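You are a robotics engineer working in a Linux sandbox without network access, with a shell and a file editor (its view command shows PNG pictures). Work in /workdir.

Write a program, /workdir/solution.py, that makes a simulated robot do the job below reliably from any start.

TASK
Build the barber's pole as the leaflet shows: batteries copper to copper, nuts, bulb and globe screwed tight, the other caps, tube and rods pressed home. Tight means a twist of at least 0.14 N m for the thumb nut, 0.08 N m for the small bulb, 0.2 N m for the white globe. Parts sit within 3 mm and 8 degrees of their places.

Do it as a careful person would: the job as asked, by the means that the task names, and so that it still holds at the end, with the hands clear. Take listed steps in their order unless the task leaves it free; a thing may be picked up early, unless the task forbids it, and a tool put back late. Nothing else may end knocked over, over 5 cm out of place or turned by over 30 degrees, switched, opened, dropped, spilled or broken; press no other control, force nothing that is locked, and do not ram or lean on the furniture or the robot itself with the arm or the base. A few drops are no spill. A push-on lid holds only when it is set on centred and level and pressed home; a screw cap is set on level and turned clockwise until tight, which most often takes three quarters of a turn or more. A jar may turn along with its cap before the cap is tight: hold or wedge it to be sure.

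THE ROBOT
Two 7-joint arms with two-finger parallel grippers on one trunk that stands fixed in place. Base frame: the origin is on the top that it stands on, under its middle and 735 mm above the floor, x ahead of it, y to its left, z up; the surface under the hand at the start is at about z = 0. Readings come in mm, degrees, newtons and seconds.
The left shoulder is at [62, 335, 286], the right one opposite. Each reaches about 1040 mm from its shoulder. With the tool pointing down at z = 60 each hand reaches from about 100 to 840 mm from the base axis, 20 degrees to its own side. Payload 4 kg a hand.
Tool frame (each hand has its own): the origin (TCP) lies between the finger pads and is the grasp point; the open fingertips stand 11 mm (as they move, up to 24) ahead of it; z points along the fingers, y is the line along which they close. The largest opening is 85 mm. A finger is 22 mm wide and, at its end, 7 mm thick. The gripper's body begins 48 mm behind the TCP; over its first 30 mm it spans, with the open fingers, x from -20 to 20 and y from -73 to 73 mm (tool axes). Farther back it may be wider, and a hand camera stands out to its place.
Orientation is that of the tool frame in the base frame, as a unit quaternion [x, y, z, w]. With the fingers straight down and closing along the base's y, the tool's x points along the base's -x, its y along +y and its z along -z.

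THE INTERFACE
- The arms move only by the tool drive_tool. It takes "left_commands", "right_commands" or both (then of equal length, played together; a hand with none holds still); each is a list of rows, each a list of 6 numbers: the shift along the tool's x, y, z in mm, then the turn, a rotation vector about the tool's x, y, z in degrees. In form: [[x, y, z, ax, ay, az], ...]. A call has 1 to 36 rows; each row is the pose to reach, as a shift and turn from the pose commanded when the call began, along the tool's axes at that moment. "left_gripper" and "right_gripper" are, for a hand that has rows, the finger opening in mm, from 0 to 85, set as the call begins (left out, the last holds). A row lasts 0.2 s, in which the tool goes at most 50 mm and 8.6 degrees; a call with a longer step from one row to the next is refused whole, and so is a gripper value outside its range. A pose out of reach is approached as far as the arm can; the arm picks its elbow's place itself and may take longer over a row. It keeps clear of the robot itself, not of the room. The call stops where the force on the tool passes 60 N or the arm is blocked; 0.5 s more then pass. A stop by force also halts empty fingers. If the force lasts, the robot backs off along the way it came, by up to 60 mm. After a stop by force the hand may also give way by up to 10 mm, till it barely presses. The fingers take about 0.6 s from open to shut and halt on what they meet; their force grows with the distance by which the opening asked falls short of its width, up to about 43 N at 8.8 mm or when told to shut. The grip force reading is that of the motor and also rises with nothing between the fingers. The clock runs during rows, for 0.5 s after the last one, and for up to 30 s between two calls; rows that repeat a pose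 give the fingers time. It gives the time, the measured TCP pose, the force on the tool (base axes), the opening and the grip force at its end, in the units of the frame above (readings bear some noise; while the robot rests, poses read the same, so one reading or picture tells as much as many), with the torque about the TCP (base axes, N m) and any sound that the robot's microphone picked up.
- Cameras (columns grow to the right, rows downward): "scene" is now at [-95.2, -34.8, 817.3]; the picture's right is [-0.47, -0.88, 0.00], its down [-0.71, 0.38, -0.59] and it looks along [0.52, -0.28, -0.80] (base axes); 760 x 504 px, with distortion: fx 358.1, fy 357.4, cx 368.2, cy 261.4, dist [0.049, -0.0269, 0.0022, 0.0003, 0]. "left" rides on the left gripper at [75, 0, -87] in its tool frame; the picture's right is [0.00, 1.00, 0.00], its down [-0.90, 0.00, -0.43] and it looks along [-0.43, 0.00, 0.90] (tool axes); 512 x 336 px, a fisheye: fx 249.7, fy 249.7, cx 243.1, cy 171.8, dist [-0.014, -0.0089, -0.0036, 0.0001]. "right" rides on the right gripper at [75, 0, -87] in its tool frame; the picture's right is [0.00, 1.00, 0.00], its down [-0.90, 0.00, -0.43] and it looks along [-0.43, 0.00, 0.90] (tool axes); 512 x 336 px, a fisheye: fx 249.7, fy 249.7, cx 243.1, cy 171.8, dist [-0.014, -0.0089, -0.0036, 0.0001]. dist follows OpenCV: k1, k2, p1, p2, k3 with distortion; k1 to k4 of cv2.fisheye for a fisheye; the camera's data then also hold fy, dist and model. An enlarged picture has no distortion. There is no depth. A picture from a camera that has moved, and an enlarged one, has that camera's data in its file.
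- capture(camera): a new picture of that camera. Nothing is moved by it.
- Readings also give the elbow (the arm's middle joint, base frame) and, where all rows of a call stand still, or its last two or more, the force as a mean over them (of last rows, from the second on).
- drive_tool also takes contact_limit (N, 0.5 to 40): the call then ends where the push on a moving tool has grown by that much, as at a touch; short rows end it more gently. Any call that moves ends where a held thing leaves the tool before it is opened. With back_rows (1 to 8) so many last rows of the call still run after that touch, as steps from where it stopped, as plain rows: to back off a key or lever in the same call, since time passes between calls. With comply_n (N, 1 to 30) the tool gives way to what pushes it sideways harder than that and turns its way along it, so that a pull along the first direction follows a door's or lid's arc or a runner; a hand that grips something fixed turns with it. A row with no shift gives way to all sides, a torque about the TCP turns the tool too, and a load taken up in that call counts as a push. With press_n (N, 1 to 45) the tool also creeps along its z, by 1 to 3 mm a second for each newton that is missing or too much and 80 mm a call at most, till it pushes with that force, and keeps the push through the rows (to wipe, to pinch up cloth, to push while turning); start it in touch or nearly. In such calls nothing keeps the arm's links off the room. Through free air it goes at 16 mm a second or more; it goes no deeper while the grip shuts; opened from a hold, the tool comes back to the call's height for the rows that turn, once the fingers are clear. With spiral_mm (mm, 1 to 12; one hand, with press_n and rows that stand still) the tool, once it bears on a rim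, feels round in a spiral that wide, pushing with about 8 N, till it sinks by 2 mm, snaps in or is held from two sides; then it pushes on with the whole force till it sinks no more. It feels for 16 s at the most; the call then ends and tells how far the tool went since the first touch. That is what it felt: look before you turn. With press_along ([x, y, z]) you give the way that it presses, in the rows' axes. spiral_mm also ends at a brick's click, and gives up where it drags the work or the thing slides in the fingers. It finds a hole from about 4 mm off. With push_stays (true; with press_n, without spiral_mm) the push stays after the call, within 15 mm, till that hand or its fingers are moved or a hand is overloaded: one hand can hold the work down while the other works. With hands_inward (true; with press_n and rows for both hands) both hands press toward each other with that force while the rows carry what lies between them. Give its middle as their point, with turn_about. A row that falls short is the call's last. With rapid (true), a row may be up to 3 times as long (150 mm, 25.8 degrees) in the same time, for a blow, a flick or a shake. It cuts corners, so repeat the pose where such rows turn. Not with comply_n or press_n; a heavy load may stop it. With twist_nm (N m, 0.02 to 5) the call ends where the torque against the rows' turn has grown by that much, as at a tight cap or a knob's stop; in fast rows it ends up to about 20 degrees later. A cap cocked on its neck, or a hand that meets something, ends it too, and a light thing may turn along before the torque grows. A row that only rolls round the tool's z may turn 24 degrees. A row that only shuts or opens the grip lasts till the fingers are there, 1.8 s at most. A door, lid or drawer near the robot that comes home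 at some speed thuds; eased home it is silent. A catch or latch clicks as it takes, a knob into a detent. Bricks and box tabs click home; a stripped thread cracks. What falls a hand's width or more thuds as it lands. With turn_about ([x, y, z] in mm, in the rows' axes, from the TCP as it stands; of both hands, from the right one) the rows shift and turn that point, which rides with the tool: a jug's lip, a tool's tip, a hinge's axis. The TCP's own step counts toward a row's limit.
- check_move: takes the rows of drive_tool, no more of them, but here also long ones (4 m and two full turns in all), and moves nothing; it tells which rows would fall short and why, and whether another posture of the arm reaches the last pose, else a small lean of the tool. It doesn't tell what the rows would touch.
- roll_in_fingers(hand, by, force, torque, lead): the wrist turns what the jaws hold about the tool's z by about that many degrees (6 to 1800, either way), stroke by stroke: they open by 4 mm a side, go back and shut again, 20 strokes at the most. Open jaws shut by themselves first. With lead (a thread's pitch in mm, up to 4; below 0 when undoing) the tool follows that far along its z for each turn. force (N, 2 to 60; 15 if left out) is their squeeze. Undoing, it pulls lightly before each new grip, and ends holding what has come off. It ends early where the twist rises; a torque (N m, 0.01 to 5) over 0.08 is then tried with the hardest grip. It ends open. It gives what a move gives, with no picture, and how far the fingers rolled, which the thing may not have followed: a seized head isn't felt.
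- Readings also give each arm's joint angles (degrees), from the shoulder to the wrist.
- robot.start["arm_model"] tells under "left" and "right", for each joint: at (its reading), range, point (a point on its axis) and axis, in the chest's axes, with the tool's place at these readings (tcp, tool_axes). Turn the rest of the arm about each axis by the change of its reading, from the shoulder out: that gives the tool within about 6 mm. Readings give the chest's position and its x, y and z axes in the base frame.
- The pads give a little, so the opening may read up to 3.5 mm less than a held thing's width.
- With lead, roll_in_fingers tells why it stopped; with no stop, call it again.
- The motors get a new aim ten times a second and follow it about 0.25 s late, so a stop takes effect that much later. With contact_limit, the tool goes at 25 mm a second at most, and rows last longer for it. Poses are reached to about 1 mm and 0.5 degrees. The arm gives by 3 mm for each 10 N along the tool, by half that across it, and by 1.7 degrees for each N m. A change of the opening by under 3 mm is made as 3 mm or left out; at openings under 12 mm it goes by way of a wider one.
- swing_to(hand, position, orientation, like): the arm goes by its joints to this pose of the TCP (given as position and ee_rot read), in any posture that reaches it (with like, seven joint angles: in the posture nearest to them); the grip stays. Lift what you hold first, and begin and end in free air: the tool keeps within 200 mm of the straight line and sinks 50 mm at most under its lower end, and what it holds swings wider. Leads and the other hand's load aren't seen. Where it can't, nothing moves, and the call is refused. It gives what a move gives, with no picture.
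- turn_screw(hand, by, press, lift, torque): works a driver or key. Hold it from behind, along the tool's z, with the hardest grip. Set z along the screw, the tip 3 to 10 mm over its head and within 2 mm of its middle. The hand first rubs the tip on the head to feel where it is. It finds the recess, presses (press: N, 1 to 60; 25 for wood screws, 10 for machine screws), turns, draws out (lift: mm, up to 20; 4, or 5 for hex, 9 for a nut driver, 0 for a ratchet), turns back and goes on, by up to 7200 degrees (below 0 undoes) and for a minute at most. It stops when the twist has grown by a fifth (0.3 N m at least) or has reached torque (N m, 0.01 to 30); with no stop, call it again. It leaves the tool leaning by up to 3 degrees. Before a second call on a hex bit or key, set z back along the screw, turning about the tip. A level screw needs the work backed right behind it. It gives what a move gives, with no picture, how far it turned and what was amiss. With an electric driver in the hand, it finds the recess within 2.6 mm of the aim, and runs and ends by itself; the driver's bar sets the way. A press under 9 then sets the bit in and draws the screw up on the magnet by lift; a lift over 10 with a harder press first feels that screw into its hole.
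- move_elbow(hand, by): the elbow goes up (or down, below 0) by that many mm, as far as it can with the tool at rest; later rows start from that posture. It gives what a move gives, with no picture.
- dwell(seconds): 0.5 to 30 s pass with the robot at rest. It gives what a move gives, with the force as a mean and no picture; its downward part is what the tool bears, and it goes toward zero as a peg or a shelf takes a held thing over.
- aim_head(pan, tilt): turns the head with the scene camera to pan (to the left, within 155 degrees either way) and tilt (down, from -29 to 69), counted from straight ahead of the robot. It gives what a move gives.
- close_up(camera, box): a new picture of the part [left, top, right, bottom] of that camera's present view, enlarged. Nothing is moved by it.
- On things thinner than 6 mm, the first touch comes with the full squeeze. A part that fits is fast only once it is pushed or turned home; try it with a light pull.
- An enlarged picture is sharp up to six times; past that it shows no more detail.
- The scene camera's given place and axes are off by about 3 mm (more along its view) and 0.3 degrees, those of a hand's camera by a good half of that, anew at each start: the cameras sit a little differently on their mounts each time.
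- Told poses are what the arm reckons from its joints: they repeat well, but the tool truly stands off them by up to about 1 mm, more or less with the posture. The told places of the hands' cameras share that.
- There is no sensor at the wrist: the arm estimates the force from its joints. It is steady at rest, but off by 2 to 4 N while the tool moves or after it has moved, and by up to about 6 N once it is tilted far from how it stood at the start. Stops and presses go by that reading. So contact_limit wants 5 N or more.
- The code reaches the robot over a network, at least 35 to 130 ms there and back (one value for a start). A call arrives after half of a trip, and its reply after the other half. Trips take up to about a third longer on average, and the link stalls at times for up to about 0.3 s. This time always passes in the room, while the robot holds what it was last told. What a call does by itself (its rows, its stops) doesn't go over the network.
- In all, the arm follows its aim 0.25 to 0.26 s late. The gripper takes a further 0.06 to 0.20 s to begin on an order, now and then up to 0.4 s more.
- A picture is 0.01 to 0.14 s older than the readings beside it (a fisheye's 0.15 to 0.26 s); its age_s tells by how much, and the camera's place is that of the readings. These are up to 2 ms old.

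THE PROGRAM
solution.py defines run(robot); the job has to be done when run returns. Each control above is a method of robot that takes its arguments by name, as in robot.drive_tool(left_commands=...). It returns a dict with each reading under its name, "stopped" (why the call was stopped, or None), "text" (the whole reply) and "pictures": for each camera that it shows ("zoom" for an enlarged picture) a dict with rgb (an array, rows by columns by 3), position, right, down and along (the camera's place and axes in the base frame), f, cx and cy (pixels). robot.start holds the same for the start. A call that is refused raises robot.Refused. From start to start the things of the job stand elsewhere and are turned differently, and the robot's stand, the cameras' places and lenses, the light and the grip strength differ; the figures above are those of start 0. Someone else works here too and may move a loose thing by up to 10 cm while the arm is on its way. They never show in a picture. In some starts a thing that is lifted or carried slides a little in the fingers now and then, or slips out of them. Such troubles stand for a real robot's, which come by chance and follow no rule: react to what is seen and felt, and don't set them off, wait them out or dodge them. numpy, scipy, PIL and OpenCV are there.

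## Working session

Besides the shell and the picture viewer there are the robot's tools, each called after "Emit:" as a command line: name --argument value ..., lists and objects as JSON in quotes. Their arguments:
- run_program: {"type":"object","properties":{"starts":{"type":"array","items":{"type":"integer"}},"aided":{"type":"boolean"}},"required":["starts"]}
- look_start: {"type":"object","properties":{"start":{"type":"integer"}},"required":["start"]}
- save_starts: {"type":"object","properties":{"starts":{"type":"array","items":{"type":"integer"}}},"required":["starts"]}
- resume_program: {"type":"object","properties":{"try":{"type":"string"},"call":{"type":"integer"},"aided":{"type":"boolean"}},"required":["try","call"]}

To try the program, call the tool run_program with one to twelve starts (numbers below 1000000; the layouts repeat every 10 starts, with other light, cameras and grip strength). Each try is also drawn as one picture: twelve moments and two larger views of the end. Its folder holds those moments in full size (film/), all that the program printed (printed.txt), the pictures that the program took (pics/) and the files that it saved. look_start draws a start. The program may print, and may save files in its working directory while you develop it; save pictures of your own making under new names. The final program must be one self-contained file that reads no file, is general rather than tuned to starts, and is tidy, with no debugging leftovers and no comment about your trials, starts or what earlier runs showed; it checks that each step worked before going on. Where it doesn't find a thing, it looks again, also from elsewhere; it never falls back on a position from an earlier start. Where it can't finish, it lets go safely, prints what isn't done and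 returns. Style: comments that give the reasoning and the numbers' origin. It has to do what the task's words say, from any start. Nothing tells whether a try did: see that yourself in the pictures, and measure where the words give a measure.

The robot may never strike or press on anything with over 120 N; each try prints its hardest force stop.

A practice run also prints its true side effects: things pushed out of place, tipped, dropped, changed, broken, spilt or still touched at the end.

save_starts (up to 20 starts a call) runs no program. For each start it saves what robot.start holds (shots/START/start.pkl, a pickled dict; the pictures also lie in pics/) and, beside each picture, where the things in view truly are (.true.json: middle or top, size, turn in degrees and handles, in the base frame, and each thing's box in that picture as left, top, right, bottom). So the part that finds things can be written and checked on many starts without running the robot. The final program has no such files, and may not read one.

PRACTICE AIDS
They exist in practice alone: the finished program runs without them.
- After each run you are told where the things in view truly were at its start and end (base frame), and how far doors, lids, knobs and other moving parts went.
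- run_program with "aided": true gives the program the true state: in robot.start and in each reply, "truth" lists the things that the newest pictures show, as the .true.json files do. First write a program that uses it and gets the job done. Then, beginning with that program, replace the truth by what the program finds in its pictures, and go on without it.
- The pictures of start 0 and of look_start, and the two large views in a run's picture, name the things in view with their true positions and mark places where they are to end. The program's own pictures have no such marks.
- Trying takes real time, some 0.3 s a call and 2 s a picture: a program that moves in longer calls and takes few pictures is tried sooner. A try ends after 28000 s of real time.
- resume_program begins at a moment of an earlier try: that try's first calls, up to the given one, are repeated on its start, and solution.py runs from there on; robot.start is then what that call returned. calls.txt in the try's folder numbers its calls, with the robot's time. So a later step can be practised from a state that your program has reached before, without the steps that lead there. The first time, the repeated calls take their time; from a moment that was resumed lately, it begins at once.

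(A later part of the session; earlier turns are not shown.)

```bash
cd /workdir; for r in runs/053* runs/054*; do echo $r; grep -v "travel\|^ *J" $r/log.txt | cut -c1-200 | head -130; done
```

```text
runs/053_start71
 plan 7 along 0.0 w 23 lean 0 rolls 4 7
 sight 0.62 [-0.4 -0.2] -0.2
 marks 0.66 [0.2 0.2] 0.0
 close look bulb [(0.88, [389.3, 1.0], 0.0), (0.2, [389.0, 6.1], 0.0)]
 plan 7 along 0.0 w 23 lean 0 rolls 4 7
 still there 0.83 [-0.   0.   0.2]
 in hand #450 [(0.7, [-0.0, 0.0, -0.3])] w 22.8
 steady [-76. 356. 208. -40.] [-78. 334. 208. -40.]
  L at pinch #456 off [0.2 0.1 0.3] [-0.3 -0.   0. ] F -3 -2 -2 T -0.11 -0.28 0.35 w 26.0 j 63 57 -15 123 -31 -97 -78  
  L pinched #457 off [-0.2  1.2  0.2] [ 0.1 -0.   0. ] F -3 -2 -1 T -0.11 -0.38 0.58 w 4.8 j 63 57 -15 123 -31 -96 -78  
 work 0.71 [ 0.3 -0.2]
 in hand #459 [(0.7, [-0.0, -0.0, -0.3]), (0.7, [-0.0, -0.1, -0.3]), (0.74, [-0.4, -0.1, -0.3])] w 22.8
  touch #461 [0.3 0.2 7.5] F4  
   set on #462 z 282.7 F 4 w 22.8 g 34  
  eased #462 [0. 0. 0.] F4  
   let go #464 z 282.6 F 3 w 32.5 g 0  
  centre 0.69 -0.01 0.35 [ 0.74 -0.05 -0.04] -0.1
   before #468 z 282.7 F 3 w 32.5 g 0  
   stroke 212 #470 z 281.1 F 1 w 22.8 g 6  
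  centre 0.69 0.21 0.28 [ 0.46 -0.02 -0.24] -0.1
   before #473 z 281.1 F 1 w 32.0 g 0  
   stroke 212 #475 z 279.5 F 2 w 22.8 g 7  
  centre 0.68 0.45 0.32 [ 0.6  -0.18 -0.24] -0.1
  centre 0.67 0.37 0.32 [ 0.62 -0.18 -0.3 ] -0.0
   before #480 z 279.1 F 2 w 32.0 g 0  
   stroke 212 #482 z 277.4 F 1 w 22.8 g 7  
  centre 0.68 -0.47 0.03 [ 0.49 -0.17 -0.31] -0.0
   before #485 z 277.8 F 3 w 32.0 g 0  
   stroke 212 #487 z 276.2 F 2 w 22.8 g 7  
  centre 0.68 -0.19 -0.24 [ 0.66 -0.05 -0.29] -0.0
   before #490 z 276.0 F 2 w 32.0 g 0  
   stroke 212 #492 z 275.3 F 2 w 22.8 g 6  
  centre 0.69 0.25 -0.06 [ 0.31  0.04 -0.3 ] -0.1
   gripped 19 idle [ 0.01 -0.02  0.04 -0.1  -0.1  -0.04 -0.03  0.03] #506 z 274.6 F 2 w 22.8 g 28  
   45: Tz 0.05 #509 z 274.1 F 19 w 22.8 g 29  
   30: felt 0.07 [-0.05  0.1   0.14  0.01  0.09  0.08  0.03 -0.01 -0.01  0.03] #520 z 274.1 F 20 w 22.8 g 29  
  centre 0.69 0.64 -0.07 [ 0.3  -0.08 -0.36] -0.1
  centre 0.69 0.62 -0.07 [ 0.28 -0.07 -0.3 ] -0.1
  centre 0.70 -0.26 0.41 [ 0.39 -0.1  -0.52] -0.1
   gripped 19 idle [-0.12 -0.07 -0.04  0.    0.04 -0.02 -0.13 -0.05] #540 z 275.6 F 1 w 22.4 g 30  
   45: Tz 0.09 #543 z 275.3 F 18 w 22.4 g 30  
   30: felt 0.06 [ 0.14 -0.08  0.01  0.06  0.08  0.01  0.01 -0.01 -0.04 -0.05] #554 z 275.1 F 15 w 22.8 g 30  
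  centre 0.69 1.06 0.12 [ 0.22 -0.09 -0.25] -0.2
  centre 0.69 0.17 -0.12 [ 0.42 -0.13 -0.56] -0.1
   gripped 15 idle [-0.01  0.05  0.05  0.04 -0.06 -0.1  -0.14 -0.1 ] #571 z 272.6 F 0 w 22.8 g 33  
   45: Tz 0.08 #574 z 272.4 F 14 w 22.8 g 33  
   30: felt 0.07 [ 0.19 -0.03 -0.03 -0.08 -0.12 -0.05  0.17  0.12  0.09  0.07] #585 z 272.4 F 16 w 22.8 g 34  
  centre 0.68 0.48 -0.49 [ 0.33 -0.2  -0.31] -0.2
  centre 0.68 0.45 -0.47 [ 0.3  -0.28 -0.37] -0.2
  centre 0.69 -0.47 0.05 [ 0.49 -0.16 -0.48] -0.1
   gripped 15 idle [-0.07 -0.02  0.08  0.1  -0.05 -0.1  -0.02 -0.01] #604 z 275.1 F 2 w 22.8 g 28  
   45: Tz 0.03 #607 z 274.9 F 12 w 22.8 g 28  
   30: felt 0.03 [ 0.06  0.07  0.01 -0.03 -0.01  0.07  0.01  0.04 -0.04  0.05] #618 z 274.9 F 14 w 22.8 g 28  
  centre 0.68 0.25 -0.60 [ 0.31 -0.21 -0.44] -0.2
  centre 0.68 -0.66 -0.09 [ 0.3  -0.2  -0.36] -0.2
  centre 0.69 0.62 0.28 [ 0.37 -0.23 -0.44] -0.2
  centre 0.69 -0.23 0.10 [ 0.32 -0.11 -0.5 ] -0.2
   gripped 10 idle [-0.11 -0.12 -0.11 -0.13 -0.08 -0.09 -0.05  0.  ] #639 z 274.7 F 3 w 22.8 g 27  
   45: Tz -0.11 #642 z 274.6 F 10 w 22.8 g 27  
   30: felt 0.05 [-0.09 -0.07 -0.03  0.01 -0.07  0.04 -0.01 -0.04  0.   -0.07] #653 z 274.5 F 11 w 22.8 g 27  
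  centre 0.69 0.39 -0.06 [ 0.15  0.03 -0.42] -0.2
   gripped 0 idle [-0.22 -0.14 -0.15 -0.09 -0.17 -0.14 -0.18 -0.17] #668 z 275.2 F 2 w 22.8 g 30  
   45: Tz 0.01 #670 z 275.4 F 2 w 22.8 g 30  
   30: felt 0.14 [-0.1  -0.06 -0.02  0.03  0.11  0.03 -0.01 -0.15 -0.03 -0.01] #681 z 275.3 F 3 w 22.8 g 30  
  centre 0.68 0.31 -0.10 [ 0.37 -0.   -0.55] -0.3
   gripped 19 idle [-0.12 -0.23 -0.25 -0.22 -0.2  -0.11 -0.09 -0.11] #695 z 275.2 F 2 w 22.8 g 28  
   45: Tz 0.04 #698 z 274.8 F 19 w 22.8 g 27  
   30: felt 0.21 [ 0.05  0.04 -0.07 -0.1   0.01  0.05  0.18  0.09  0.15  0.05] #709 z 274.7 F 20 w 22.8 g 27  
  centre 0.69 -0.29 -0.12 [ 0.27 -0.13 -0.38] -0.2
   gripped 25 idle [-0.06 -0.12 -0.16 -0.13 -0.12 -0.04  0.07  0.01] #724 z 274.9 F 2 w 22.8 g 30  
   45: Tz -0.02 #727 z 274.5 F 24 w 22.8 g 30  
   30: felt 0.15 [ 0.08  0.13  0.06 -0.04  0.1   0.17  0.12  0.1   0.    0.07] #738 z 274.5 F 24 w 22.8 g 30  
  centre 0.70 0.69 -0.03 [ 0.04  0.06 -0.62] -0.4
  centre 0.70 0.70 0.13 [ 0.05  0.13 -0.35] -1.0
  centre 0.72 0.27 -0.85 [ 0.12  0.05 -0.38] -0.3
  centre 0.72 -0.57 -0.33 [ 0.29  0.26 -0.48] -0.4
   undo? #752 z 274.6 F 3 w 22.8 g 27  
   undone [-0.14 -0.15 -0.2  -0.19 -0.14 -0.06 -0.09 -0.24 -0.21 -0.16 -0.24 -0.19
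 -0.27 -0.23 -0.26] #768 z 274.7 F 1 w 22.8 g 28  
  L held #769 off [-0.1  1.2  0.3] [ 0.2  0.1 -0. ] F -4 -2 -3 T -0.18 -0.41 0.68 w 4.8 j 63 57 -15 123 -31 -96 -78  
  L opened #770 off [-0.2  1.1  0.2] [ 0.2  0.1 -0. ] F -4 -2 -4 T -0.16 -0.38 0.67 w 26.0 j 63 57 -15 123 -31 -96 -78  
runs/054_start71
 plan 7 along 0.0 w 23 lean 0 rolls 4 7
 sight 0.63 [-0.4 -0.1] 0.0
 marks 0.68 [0.1 0.2] 0.0
 close look bulb [(0.87, [389.2, 1.0], 0.0), (0.19, [384.3, 3.0], 0.0)]
 plan 7 along 0.0 w 23 lean 0 rolls 4 7
 still there 0.85 [-0.1  0.1  0.1]
 in hand #450 [(0.72, [0.0, 0.3, -0.2])] w 22.8
 steady [-76. 356. 208. -40.] [-79. 335. 208. -40.]
  L at pinch #456 off [0.4 0.9 0.4] [ 0.2  0.1 -0. ] F -2 -1 -4 T -0.28 -0.42 0.35 w 26.0 j 63 57 -15 123 -31 -96 -78  
  L pinched #457 off [0.4 1.2 0.3] [0.1 0.  0. ] F -2 -0 -1 T -0.21 -0.33 0.29 w 4.8 j 63 57 -15 123 -31 -96 -78  
 work 0.72 [ 0.1 -0. ]
 in hand #459 [(0.73, [0.0, 0.2, -0.1]), (0.72, [0.0, 0.2, -0.1]), (0.73, [-0.4, 0.2, -0.2])] w 22.8
  touch #461 [ 0.4 -0.7  7.4] F3 T(436 -248 z240 y109 t0) 
  eased #461 [0. 0. 0.] F3 T(436 -248 z240 y109 t0) 
   let go #463 z 283.1 F 2 w 32.5 g 0 L -2.0 -0.6 T0.29 16 crown(z199.0 y140.0) holder(z211.0 y122.0) bulb(z240.0 y109.0) globe(z0.0 y126.0) 
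still [-0.07, -0.04, -0.04, -0.06]
  centre 0.68 1.08 -0.77 [ 0.59 -0.17 -0.08] -0.3
  centre 0.68 0.22 -0.27 [ 0.52 -0.27 -0.24] -0.2
   stroke 212 #474 z 281.0 F 4 w 22.8 g 6 L -2.0 -0.5 T0.28 16 crown(z199.0 y140.0) holder(z211.0 y122.0) bulb(z238.0 y-103.0) globe(z0.0 y126.0) 
  centre 0.66 -0.15 -0.12 [ 0.46 -0.02 -0.39] -0.2
   stroke 212 #478 z 279.7 F 1 w 22.8 g 7 L -2.3 -0.7 T0.30 16 crown(z199.0 y140.0) holder(z211.0 y122.0) bulb(z237.0 y45.0) globe(z0.0 y126.0) 
  centre 0.67 0.66 -0.20 [ 0.47 -0.1  -0.37] -0.3
  centre 0.68 -0.17 0.22 [ 0.54 -0.18 -0.33] -0.2
   stroke 212 #484 z 277.6 F 3 w 22.8 g 6 L -2.3 -0.6 T0.28 16 crown(z199.0 y140.0) holder(z211.0 y122.0) bulb(z235.0 y-167.0) globe(z0.0 y126.0) 
  centre 0.67 -0.19 0.17 [ 0.31 -0.13 -0.19] -0.2
   stroke 212 #488 z 277.0 F 2 w 22.8 g 6 L -2.5 -0.5 T0.30 16 crown(z199.0 y140.0) holder(z211.0 y122.0) bulb(z233.0 y-19.0) globe(z0.0 y126.0) 
  centre 0.68 0.12 0.62 [ 0.53 -0.08 -0.39] -0.3
  centre 0.68 -0.41 -0.44 [ 0.4  -0.24 -0.34] -0.2
  centre 0.68 0.10 0.51 [ 0.31 -0.09 -0.15] -0.3
  centre 0.68 -0.36 -0.36 [ 0.45 -0.26 -0.21] -0.2
   stroke 212 #499 z 275.4 F 3 w 22.8 g 7 L -2.3 -0.6 T0.31 16 crown(z199.0 y140.0) holder(z211.0 y121.0) bulb(z232.0 y129.0) globe(z0.0 y126.0) 
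  centre 0.66 0.19 -0.29 [ 0.19 -0.19 -0.41] -0.2
   gripped 0 idle -0.08 [-0.05 -0.08 -0.1  -0.06 -0.13 -0.08 -0.09 -0.07] #514 z 277.4 F 3 w 22.8 g 28 L -2.3 -0.4 T0.29 16 crown(z199.0 y140.0) holder(z211.0 y121.0) bulb(z231.0 y129.0) globe(z0.0 y1
   felt 0.04 [-0.11 -0.07 -0.03  0.01  0.   -0.09 -0.08  0.01] #523 z 277.4 F 1 w 22.8 g 28 L -2.2 -0.3 T0.29 16 crown(z199.0 y140.0) holder(z211.0 y58.0) bulb(z231.0 y57.0) globe(z0.0 y126.0) 
    loaded [-0.03] [-0.03, -0.06] released -0.06 [-0.05, -0.07]
  centre 0.65 0.78 -0.14 [ 0.19 -0.24 -0.21] -0.3
  centre 0.65 0.75 -0.29 [ 0.16 -0.29 -0.31] -0.1
  centre 0.65 -0.53 -0.70 [ 0.28 -0.1  -0.43] -0.2
  centre 0.65 -0.07 0.23 [ 0.24 -0.07 -0.35] -0.3
   gripped 25 idle -0.08 [-0.18 -0.06  0.02 -0.03 -0.03 -0.12 -0.17 -0.04] #550 z 278.0 F 1 w 22.4 g 34 L -2.1 -0.5 T0.29 16 crown(z199.0 y140.0) holder(z211.0 y57.0) bulb(z231.0 y57.0) globe(z0.0 y12
   felt 0.16 [0.   0.15 0.04 0.18 0.04 0.17 0.08 0.03] #560 z 277.5 F 25 w 22.4 g 33 L -0.9 0.4 T0.20 16 crown(z199.0 y140.0) holder(z211.0 y-1.0) bulb(z231.0 y-15.0) globe(z0.0 y126.0) 
    loaded [] [-0.06, -0.09] released 0.01 [-0.01, -0.01]
  centre 0.66 -0.31 -0.28 [ 0.2  -0.28 -0.12] -0.4
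   gripped 25 idle -0.09 [-0.13 -0.08 -0.17 -0.18 -0.07  0.06 -0.1  -0.04] #581 z 278.5 F 2 w 22.4 g 27 L -2.0 -0.3 T0.29 16 crown(z199.0 y140.0) holder(z211.0 y-2.0) bulb(z231.0 y-15.0) globe(z0.0 y1
   felt 0.18 [0.14 0.06 0.06 0.13 0.14 0.07 0.04 0.11] #591 z 275.6 F 25 w 22.8 g 28 L -1.1 0.5 T0.23 16 crown(z199.0 y140.0) holder(z211.0 y-59.0) bulb(z231.0 y-73.0) globe(z0.0 y126.0) 
    loaded [] [0.04, 0.05] released 0.01 [0.02, 0.0]
  centre 0.65 2.06 0.16 [ 0.27 -0.24 -0.46] -0.5
  centre 0.65 0.85 -0.26 [ 0.36 -0.37 -0.35] -0.3
  centre 0.65 -0.09 0.28 [ 0.22 -0.32 -0.45] -0.3
   gripped 25 idle -0.09 [ 0.   -0.02 -0.1  -0.09 -0.17 -0.04 -0.12 -0.19] #616 z 274.7 F 3 w 22.8 g 27 L -2.0 -0.4 T0.28 16 crown(z199.0 y140.0) holder(z211.0 y-60.0) bulb(z231.0 y-73.0) globe(z0.0 y
   felt 0.14 [0.01 0.1  0.07 0.   0.12 0.04 0.04 0.03] #626 z 274.3 F 25 w 22.8 g 27 L -1.0 0.4 T0.24 16 crown(z199.0 y140.0) holder(z211.0 y-131.0) bulb(z231.0 y-144.0) globe(z0.0 y126.0) 
    loaded [] [-0.07, -0.09] released -0.01 [-0.02, -0.03]
  centre 0.70 -0.16 -0.19 [ 0.15 -0.09 -0.33] -0.2
   gripped 0 idle -0.11 [-0.18 -0.03 -0.08 -0.11 -0.15 -0.03 -0.15 -0.11] #647 z 277.2 F 1 w 22.8 g 29 L -2.0 -0.2 T0.31 16 crown(z199.0 y140.0) holder(z211.0 y-131.0) bulb(z231.0 y-144.0) globe(z0.0 
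   felt -0.08 [-0.2  -0.15 -0.18 -0.28 -0.33 -0.06 -0.11 -0.14] #656 z 277.4 F 2 w 22.8 g 29 L -2.3 -0.6 T0.36 16 crown(z199.0 y140.0) holder(z211.0 y-59.0) bulb(z231.0 y-72.0) globe(z0.0 y126.0) 
    loaded [-0.1] [-0.08, -0.07] released -0.03 [-0.02, -0.03]
  centre 0.70 -0.11 -0.27 [ 0.2  -0.07 -0.3 ] -0.0
   gripped 10 idle -0.11 [-0.15 -0.08 -0.18 -0.14 -0.08 -0.19  0.06 -0.12] #677 z 277.6 F 3 w 22.4 g 33 L -2.4 -0.7 T0.37 16 crown(z199.0 y140.0) holder(z211.0 y-59.0) bulb(z231.0 y-73.0) globe(z0.0 y
   felt -0.06 [-0.18 -0.19 -0.1  -0.21 -0.14 -0.26 -0.24 -0.06] #687 z 277.5 F 12 w 22.4 g 34 L -2.5 -1.2 T0.43 16 crown(z199.0 y140.0) holder(z211.0 y-8.0) bulb(z231.0 y-1.0) globe(z0.0 y126.0) 
    loaded [] [0.0, 0.02] released 0.02 [0.01, 0.02]
  centre 0.66 0.88 -0.01 [ 0.29 -0.01 -0.47] -0.3
  centre 0.65 -0.01 0.39 [ 0.4  -0.31 -0.22] -0.3
   gripped 25 idle -0.08 [-0.05 -0.14 -0.04 -0.15 -0.15 -0.03 -0.04 -0.08] #710 z 277.5 F 0 w 22.8 g 27 L -2.6 -0.9 T0.40 16 crown(z199.0 y140.0) holder(z211.0 y-8.0) bulb(z231.0 y-1.0) globe(z0.0 y12
   felt 0.13 [ 0.13  0.06 -0.06  0.    0.21  0.04 -0.04 -0.01] #720 z 275.9 F 25 w 22.8 g 28 L -1.3 0.2 T0.29 16 crown(z199.0 y140.0) holder(z211.0 y-54.0) bulb(z231.0 y-67.0) globe(z0.0 y126.0) 
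    loaded [] [-0.14, -0.14] released -0.21 [-0.21, -0.2]
  L held #726 off [0.5 1.2 0.3] [ 0.2 -0.  -0.1] F -2 -0 -3 T -0.23 -0.36 0.31 w 4.8 j 63 57 -15 123 -31 -96 -78  
  L opened #727 off [0.5 1.1 0.3] [ 0.2 -0.  -0.1] F -2 -0 -4 T -0.19 -0.35 0.31 w 26.0 j 63 57 -15 123 -31 -96 -78  
 inspect 0.87 [-0.1 -0.1 -1.5] T(436 -248 z231 y-67 t0) 0
 plan 12 along 0.0 w 60 lean 0 rolls -10 -13
 sight 0.65 [-0. -0.] -0.6
 close look white globe [(0.96, [256.8, 4.2], 0.0), (0.04, [271.7, -6.6], 0.0)]
 plan 12 along 0.0 w 60 lean 0 rolls -10 -13
 still there 0.89 [ 0.1 -0.2 -0.4]
 in hand #744 [(0.76, [-0.0, 0.0, 0.1])] w 59.2
 steady [-75. 354. 208. -40.] [-78. 332. 208. -40.]
  L at pinch #751 off [-0.4  0.   0.1] [ 0.2 -0.1 -0.3] F -4 -1 -4 T -0.23 -0.52 0.58 w 26.0 j 63 57 -15 123 -30 -96 -79  
  L pinched #752 off [-0.5  1.2  0.1] [ 0.1 -0.1 -0.1] F -4 -0 -1 T -0.20 -0.52 0.54 w 4.8 j 63 57 -15 123 -30 -96 -78  
 work 0.70 [0.3 0.1]
 in hand #754 [(0.68, [-0.0, -0.0, 0.2]), (0.68, [-0.0, -0.0, 0.2]), (0.71, [-0.3, -0.1, 0.1])] w 59.2
  touch #756 [ 0.6 -0.   6.8] F3 T(436 -248 z230 y75 t0) 
  eased #756 [0. 0. 0.] F3 T(436 -248 z230 y75 t0) 
   let go #758 z 267.7 F 3 w 69.2 g 0 L -4.1 -1.0 T0.54 16 crown(z199.0 y140.0) holder(z211.0 y-54.0) bulb(z231.0 y-67.0) globe(z230.0 y75.0) 
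  centre 0.68 0.86 -0.54 [ 0.5  -0.31 -0.71] 0.1
  centre 0.66 0.48 0.78 [ 0.62 -0.09 -0.47] 0.2
  centre 0.66 -0.01 -0.13 [ 0.63 -0.5  -0.49] 0.2
   stroke 234 #767 z 265.8 F 2 w 58.5 g 10 L -3.4 -1.1 T0.53 16 crown(z199.0 y140.0) holder(z211.0 y-54.0) bulb(z231.0 y-67.0) globe(z228.0 y-158.0) 
  centre 0.66 -0.45 -0.34 [ 0.39 -0.42 -0.35] 0.1
  centre 0.66 -0.37 -0.27 [ 0.48 -0.34 -0.34] 0.2
   stroke 234 #773 z 264.0 F 2 w 58.8 g 9 L -3.3 -1.6 T0.51 16 crown(z199.0 y140.0) holder(z211.0 y-54.0) bulb(z231.0 y-67.0) globe(z226.0 y-32.0) 
  centre 0.67 0.15 -0.40 [ 0.8  -0.37 -0.53] 0.2
   stroke 234 #777 z 261.5 F 3 w 58.5 g 9 L -3.2 -0.9 T0.51 16 crown(z199.0 y140.0) holder(z211.0 y-54.0) bulb(z231.0 y-67.0) globe(z224.0 y94.0) 
  centre 0.68 0.41 -0.30 [ 0.35 -0.37 -0.47] 0.2
  centre 0.67 0.54 -0.40 [ 0.39 -0.48 -0.46] 0.1
  centre 0.67 -0.36 0.10 [ 0.49 -0.28 -0.4 ] 0.2
   turned 6 #792 z 261.6 F 2 w 59.2 g 28 L -2.7 -1.2 T0.53 16 crown(z199.0 y140.0) holder(z211.0 y-54.0) bulb(z231.0 y-67.0) globe(z224.0 y89.0) 
    gripped -0.04 nudged 0.16 [0.13, 0.16] released -0.09 [-0.09] HELD 0.25 0.25 
  centre 0.67 0.00 0.04 [ 0.45 -0.33 -0.24] 0.2
   turned 6 #802 z 261.7 F 2 w 59.2 g 33 L -2.4 -0.8 T0.56 16 crown(z199.0 y140.0) holder(z211.0 y-54.0) bulb(z231.0 y-68.0) globe(z224.0 y84.0) 
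    gripped -0.10 nudged 0.18 [0.19, 0.12] released -0.1 [-0.15] HELD 0.28 0.27 
  centre 0.66 0.06 0.01 [ 0.41 -0.36 -0.38] 0.1
   turned 8 #813 z 261.8 F 1 w 59.2 g 27 L -2.1 -0.8 T0.50 16 crown(z199.0 y139.0) holder(z211.0 y-54.0) bulb(z231.0 y-68.0) globe(z224.0 y76.0) 
    gripped -0.15 nudged 0.27 [0.29, 0.28] released -0.11 [-0.09] HELD 0.38 0.37 
  centre 0.68 0.10 0.06 [ 0.45 -0.31 -0.3 ] 0.0
   turned 10 #825 z 262.1 F 1 w 58.0 g 31 L -1.3 1.0 T0.20 16 crown(z199.0 y138.0) holder(z211.0 y-56.0) bulb(z231.0 y-69.0) globe(z224.0 y74.0) 
    gripped -0.09 nudged 0.52 [0.47, 0.48] released -0.08 [-0.07] HELD 0.60 0.55 
  centre 0.69 -0.33 -0.33 [ 0.21 -0.3  -0.33] -0.1
   HEARD pop, pop, pop, pop #833
   turned 12 #838 z 262.1 F 2 w 56.4 g 30 L 1.6 2.2 T0.35 16 crown(z199.0 y134.0) holder(z211.0 y-60.0) bulb(z231.0 y-74.0) globe(z224.0 y69.0) 
    gripped -0.07 nudged 0.91 [0.67, 0.73] released -0.03 [-0.05] HELD 0.94 0.78 
  L held #840 off [2.4 1.2 0.9] [ 0.   0.5 -0.1] F 1 2 -3 T -0.20 -0.47 0.66 w 4.8 j 63 57 -15 123 -31 -96 -78  
  L opened #841 off [2.4 1.  0.9] [0.1 0.6 0. ] F -1 -2 -4 T -0.32 -0.59 0.37 w 26.0 j 63 57 -15 123 -31 -96 -78  
```

```bash
cd /workdir; grep -h "idle .* felt" runs/04[4-9]*/log.txt runs/05[01]*/log.txt | cut -c1-250 | awk '{ if ($0 ~ /w 5[0-9]/) print }' | head -40; echo; grep -h -B1 "idle .* felt" runs/051_start70/log.txt | cut -c1-250
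```

```text
  idle -0.04 felt [0.16 0.17 0.19 0.22 0.18 0.26 0.29 0.32]8 #549 Tz 0.28 F 1 -1 -1 p 413.5 -183.2 261.4 w 58.9 g 31.1 L 0 0 0 T-0.18 tu(y150 t0 z46)  
  idle -0.02 felt [0.25 0.32 0.36]3 #581 Tz 0.34 F -1 -1 1 p 369.9 -172.2 259.8 w 58.8 g 41.0 L -2 0 4 T0.22 tu(y123 t0 z46)  
  idle -0.08 felt [0.28 0.28 0.33]3 #625 Tz 0.25 F -1 -0 -1 p 448.2 -192.6 261.5 w 57.6 g 39.4 L -1 0 -1 T0.28 tu(y89 t0 z46)  
  idle -0.13 felt [0.17 0.17 0.21 0.23 0.29 0.3  0.31]7 #591 Tz 0.18 F -1 1 2 p 406.7 -203.4 262.2 w 57.6 g 36.3 L 2 4 2 T-0.66 tu(y142 t0 z46)  
  idle -0.04 felt [0.11 0.2  0.16 0.17 0.25 0.3  0.37]7 #612 Tz 0.33 F 3 -0 -1 p 479.3 -215.8 258.6 w 56.8 g 27.1 L -1 1 3 T0.08 tu(y151 t0 z46)  
  idle -0.00 felt [0.13 0.21 0.   0.16 0.13 0.24 0.29 0.51]18 #555 Tz 0.51 F 2 -2 -1 p 432.6 -245.6 261.3 w 57.2 g 23.5 L -0 2 2 T0.08 tu(y96 t0 z46)  
  idle -0.16 felt [0.24 0.27 0.27 0.27 0.27 0.29 0.28 0.37]10 #629 Tz 0.21 F -1 -2 1 p 446.3 -244.5 262.1 w 59.3 g 27.6 L -2 1 -2 T0.48 tu(y117 t0 z46)  
  idle -0.02 felt [0.2  0.19 0.14 0.17 0.18 0.28 0.29 0.35]14 #725 Tz 0.33 F 0 -0 3 p 436.3 -247.9 261.3 w 57.1 g 33.0 L -2 -1 -2 T0.40 tu(y162 t0 z46)  
  idle 0.07 felt [0.1  0.22 0.23 0.28 0.3  0.41]6 #557 Tz 0.48 F -1 0 0 p 415.7 -203.8 261.7 w 58.9 g 31.9 L -0 -2 -3 T0.37 tu(y95 t0 z46)  

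  centre 0.69 -0.12 -0.43 [ 0.43  0.12 -0.01] -0.4
  idle -0.04 felt [0.1  0.09 0.07 0.06 0.13 0.14 0.05 0.15]10 #545 Tz 0.11 F -2 -2 18 p 446.3 -244.2 270.7 w 22.9 g 34.1 L -0 0 1 T0.35 tu(y117 t0 z46)  
--
  centre 0.67 0.47 -0.11 [ 0.42  0.14 -0.25] 0.1
  idle -0.18 felt [0.14 0.16 0.31]3 #566 Tz 0.13 F -1 -3 19 p 446.6 -244.4 267.3 w 22.4 g 28.3 L -0 0 0 T0.37 tu(y117 t0 z46)  
--
  centre 0.75 -0.23 -0.21 [ 0.13  0.25 -0.51] 0.1
  idle -0.16 felt [0.24 0.27 0.27 0.27 0.27 0.29 0.28 0.37]10 #629 Tz 0.21 F -1 -2 1 p 446.3 -244.5 262.1 w 59.3 g 27.6 L -2 1 -2 T0.48 tu(y117 t0 z46)  
```

```bash
cd /workdir; grep -h "^  turned\|^  roll t\|^  eased" runs/051*/log.txt runs/050*/log.txt | grep -B1 -A0 "turned\|roll t" | cut -c1-210 | head -70
```

```text
  eased #176 [0. 0. 0.] F2 T(492 -289 z52 y113 t0) 
  turned #194 [-0.7 -1.2 -4.7] F3 T(492 -289 z46 y115 t0) 
  roll t460 #196 [ 0.3  0.5 -4.8] F3 T(492 -289 z46 y99 t0) fingers rolled: 11.0 | strokes: 2 | stopped: the twist at the wrist rose to the torque asked for
  eased #213 [0. 0. 0.] F3 T(399 -201 z52 y115 t0) 
  turned #231 [-0.7  0.1 -6.2] F2 T(399 -201 z46 y-164 t0) 
  roll t598 #233 [ 0.4 -0.4 -5.7] F1 T(399 -201 z46 y99 t0) fingers rolled: 94.0 | strokes: 3 | stopped: the twist at the wrist rose to the torque asked for
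  roll t609 #234 [ 0.5 -0.4 -5.8] F1 T(399 -201 z46 y95 t0) fingers rolled: 2.0 | strokes: 2 | stopped: the twist at the wrist rose to the torque asked for
--
  eased #137 [0. 0. 0.] F2 T(485 -289 z52 y138 t0) 
  turned #155 [-0.8  0.1 -5.5] F2 T(485 -289 z46 y-127 t0) 
  roll t401 #157 [-0.4 -0.9 -6.4] F2 T(485 -289 z46 y122 t0) fingers rolled: 94.0 | strokes: 3 | stopped: the twist at the wrist rose to the torque asked for
  roll t412 #158 [-0.6 -0.9 -6.6] F2 T(485 -289 z46 y117 t0) fingers rolled: 1.0 | strokes: 2 | stopped: the twist at the wrist rose to the torque asked for
  eased #175 [0. 0. 0.] F3 T(386 -207 z52 y147 t0) 
  turned #193 [ 0.1  0.7 -5. ] F2 T(387 -207 z46 y-119 t0) 
  roll t554 #195 [-0.2 -0.6 -5.6] F3 T(387 -207 z46 y131 t0) fingers rolled: 94.0 | strokes: 3 | stopped: the twist at the wrist rose to the torque asked for
  roll t565 #196 [-0.1 -0.6 -5.7] F-0 T(387 -207 z46 y127 t0) fingers rolled: 2.0 | strokes: 2 | stopped: the twist at the wrist rose to the torque asked for
--
  eased #139 [0. 0. 0.] F5 T(456 -254 z52 y106 t0) 
  turned #157 [-0.3 -0.2 -5.2] F0 T(456 -254 z46 y-174 t0) 
  roll t393 #159 [-0.4 -0.6 -5.6] F1 T(456 -254 z46 y94 t0) fingers rolled: 71.0 | strokes: 3 | stopped: the twist at the wrist rose to the torque asked for
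  roll t404 #160 [-0.4 -0.5 -5.7] F1 T(456 -254 z46 y94 t0) fingers rolled: 0.0 | strokes: 2 | stopped: the twist at the wrist rose to the torque asked for
  eased #177 [0. 0. 0.] F2 T(377 -153 z52 y171 t0) 
  turned #195 [-0.9 -0.4 -5.4] F-0 T(377 -153 z46 y-176 t0) 
  roll t541 #197 [-0.4 -0.5 -5.5] F0 T(377 -153 z46 y157 t0) fingers rolled: 22.0 | strokes: 2 | stopped: the twist at the wrist rose to the torque asked for
--
  eased #137 [0. 0. 0.] F0 T(450 -250 z52 y112 t0) 
  turned #155 [ 0.2 -0.5 -4.1] F2 T(450 -250 z46 y-150 t0) 
  roll t385 #157 [ 0.6  0.  -5.2] F-1 T(450 -250 z46 y93 t0) fingers rolled: 131.0 | strokes: 3 | stopped: the twist at the wrist rose to the torque asked for
  roll t396 #158 [ 0.4 -0.  -5.3] F-0 T(450 -250 z46 y90 t0) fingers rolled: 2.0 | strokes: 2 | stopped: the twist at the wrist rose to the torque asked for
  eased #175 [0. 0. 0.] F0 T(362 -157 z52 y155 t0) 
  turned #193 [ 0.4 -0.3 -4.9] F2 T(362 -157 z46 y-129 t0) 
  roll t536 #195 [-0.2  0.3 -5. ] F-1 T(362 -157 z46 y137 t0) fingers rolled: 110.0 | strokes: 3 | stopped: the twist at the wrist rose to the torque asked for
  roll t547 #196 [-0.2  0.3 -5.1] F-1 T(362 -157 z46 y135 t0) fingers rolled: 1.0 | strokes: 2 | stopped: the twist at the wrist rose to the torque asked for
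--
  eased #141 [0. 0. 0.] F1 T(524 -262 z52 y152 t0) 
  turned #159 [-0.7 -0.1 -5. ] F-2 T(524 -262 z46 y-109 t0) 
  roll t416 #161 [ 1.  -1.4 -5.7] F-2 T(524 -262 z46 y132 t0) fingers rolled: 122.0 | strokes: 4 | stopped: the twist at the wrist rose to the torque asked for
  roll t427 #162 [ 0.8 -1.3 -5.8] F-2 T(524 -262 z46 y131 t0) fingers rolled: 2.0 | strokes: 2 | stopped: the twist at the wrist rose to the torque asked for
  eased #179 [0. 0. 0.] F-0 T(436 -169 z52 y122 t0) 
  turned #197 [-0.  -0.  -6.3] F-2 T(436 -169 z46 y-138 t0) 
  roll t570 #199 [ 0.7 -0.1 -6.2] F-2 T(436 -169 z46 y107 t0) fingers rolled: 131.0 | strokes: 3 | stopped: the twist at the wrist rose to the torque asked for
  roll t581 #200 [ 1.  -0.2 -6.2] F-2 T(436 -169 z46 y104 t0) fingers rolled: 2.0 | strokes: 2 | stopped: the twist at the wrist rose to the torque asked for
--
  eased #141 [0. 0. 0.] F-1 T(474 -294 z52 y109 t0) 
  turned #159 [-1.  -0.8 -5.2] F-2 T(474 -294 z46 y-156 t0) 
  roll t398 #161 [ 0.5 -0.9 -5.6] F-2 T(474 -293 z46 y97 t0) fingers rolled: 108.0 | strokes: 3 | stopped: the twist at the wrist rose to the torque asked for
  roll t409 #162 [ 0.2 -0.9 -5.7] F-2 T(474 -293 z46 y94 t0) fingers rolled: 2.0 | strokes: 2 | stopped: the twist at the wrist rose to the torque asked for
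  eased #179 [0. 0. 0.] F-2 T(390 -198 z52 y160 t0) 
  turned #197 [ 0.6  0.2 -5.1] F-0 T(390 -198 z46 y-95 t0) 
  roll t551 #199 [-0.1  0.2 -5.2] F-1 T(390 -198 z46 y144 t0) fingers rolled: 131.0 | strokes: 3 | stopped: the twist at the wrist rose to the torque asked for
  roll t562 #200 [ 0.2  0.1 -5.3] F-3 T(390 -198 z46 y142 t0) fingers rolled: 2.0 | strokes: 2 | stopped: the twist at the wrist rose to the torque asked for
```

```bash
cd /workdir; grep -n "torque=" x/*.py | cut -c1-220 | head -30; grep -l "crack" runs/*/log.txt runs/*/printed.txt runs/*/calls.txt 2>/dev/null | head; grep -h "torque" runs/*/calls.txt | sed 's/.*torque/torque/' | cut -c1-40 | sort | uniq -c | sort -rn | head -20
```

```text
x/e7.py:18:    a.call('roll_in_fingers',hand='right',by=1080,force=20,torque=0.2,lead=2); rep(a,held,goal,'roll'); print(a.now['right_joint angles'])
x/e8.py:18:        a.call('roll_in_fingers',hand='right',by=1080,force=15,torque=0.25,lead=1.7); st(a,'roll'); print(a.now['right_joint angles'],tru(a,'nut',goal))
```

```bash
cd /workdir; ls runs/051_start70; tail -5 runs/051_start70/calls.txt | cut -c1-300; sed -n '194,197p' runs/051_start70/calls.txt | cut -c1-400; tail -40 runs/051_start70/printed.txt | cut -c1-400
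```

```text
calls.txt
film
film.png
log.txt
pics
printed.txt
solution.py
state.txt
696 1443.9 s drive_tool
697 1445.6 s drive_tool
698 1445.7 s close_up
699 1446.6 s drive_tool
700 1451.9 s drive_tool
194 443.5 s drive_tool
195 448.2 s drive_tool
196 459.9 s roll_in_fingers
197 461.4 s drive_tool
the battery slipped out of the fingers.
```

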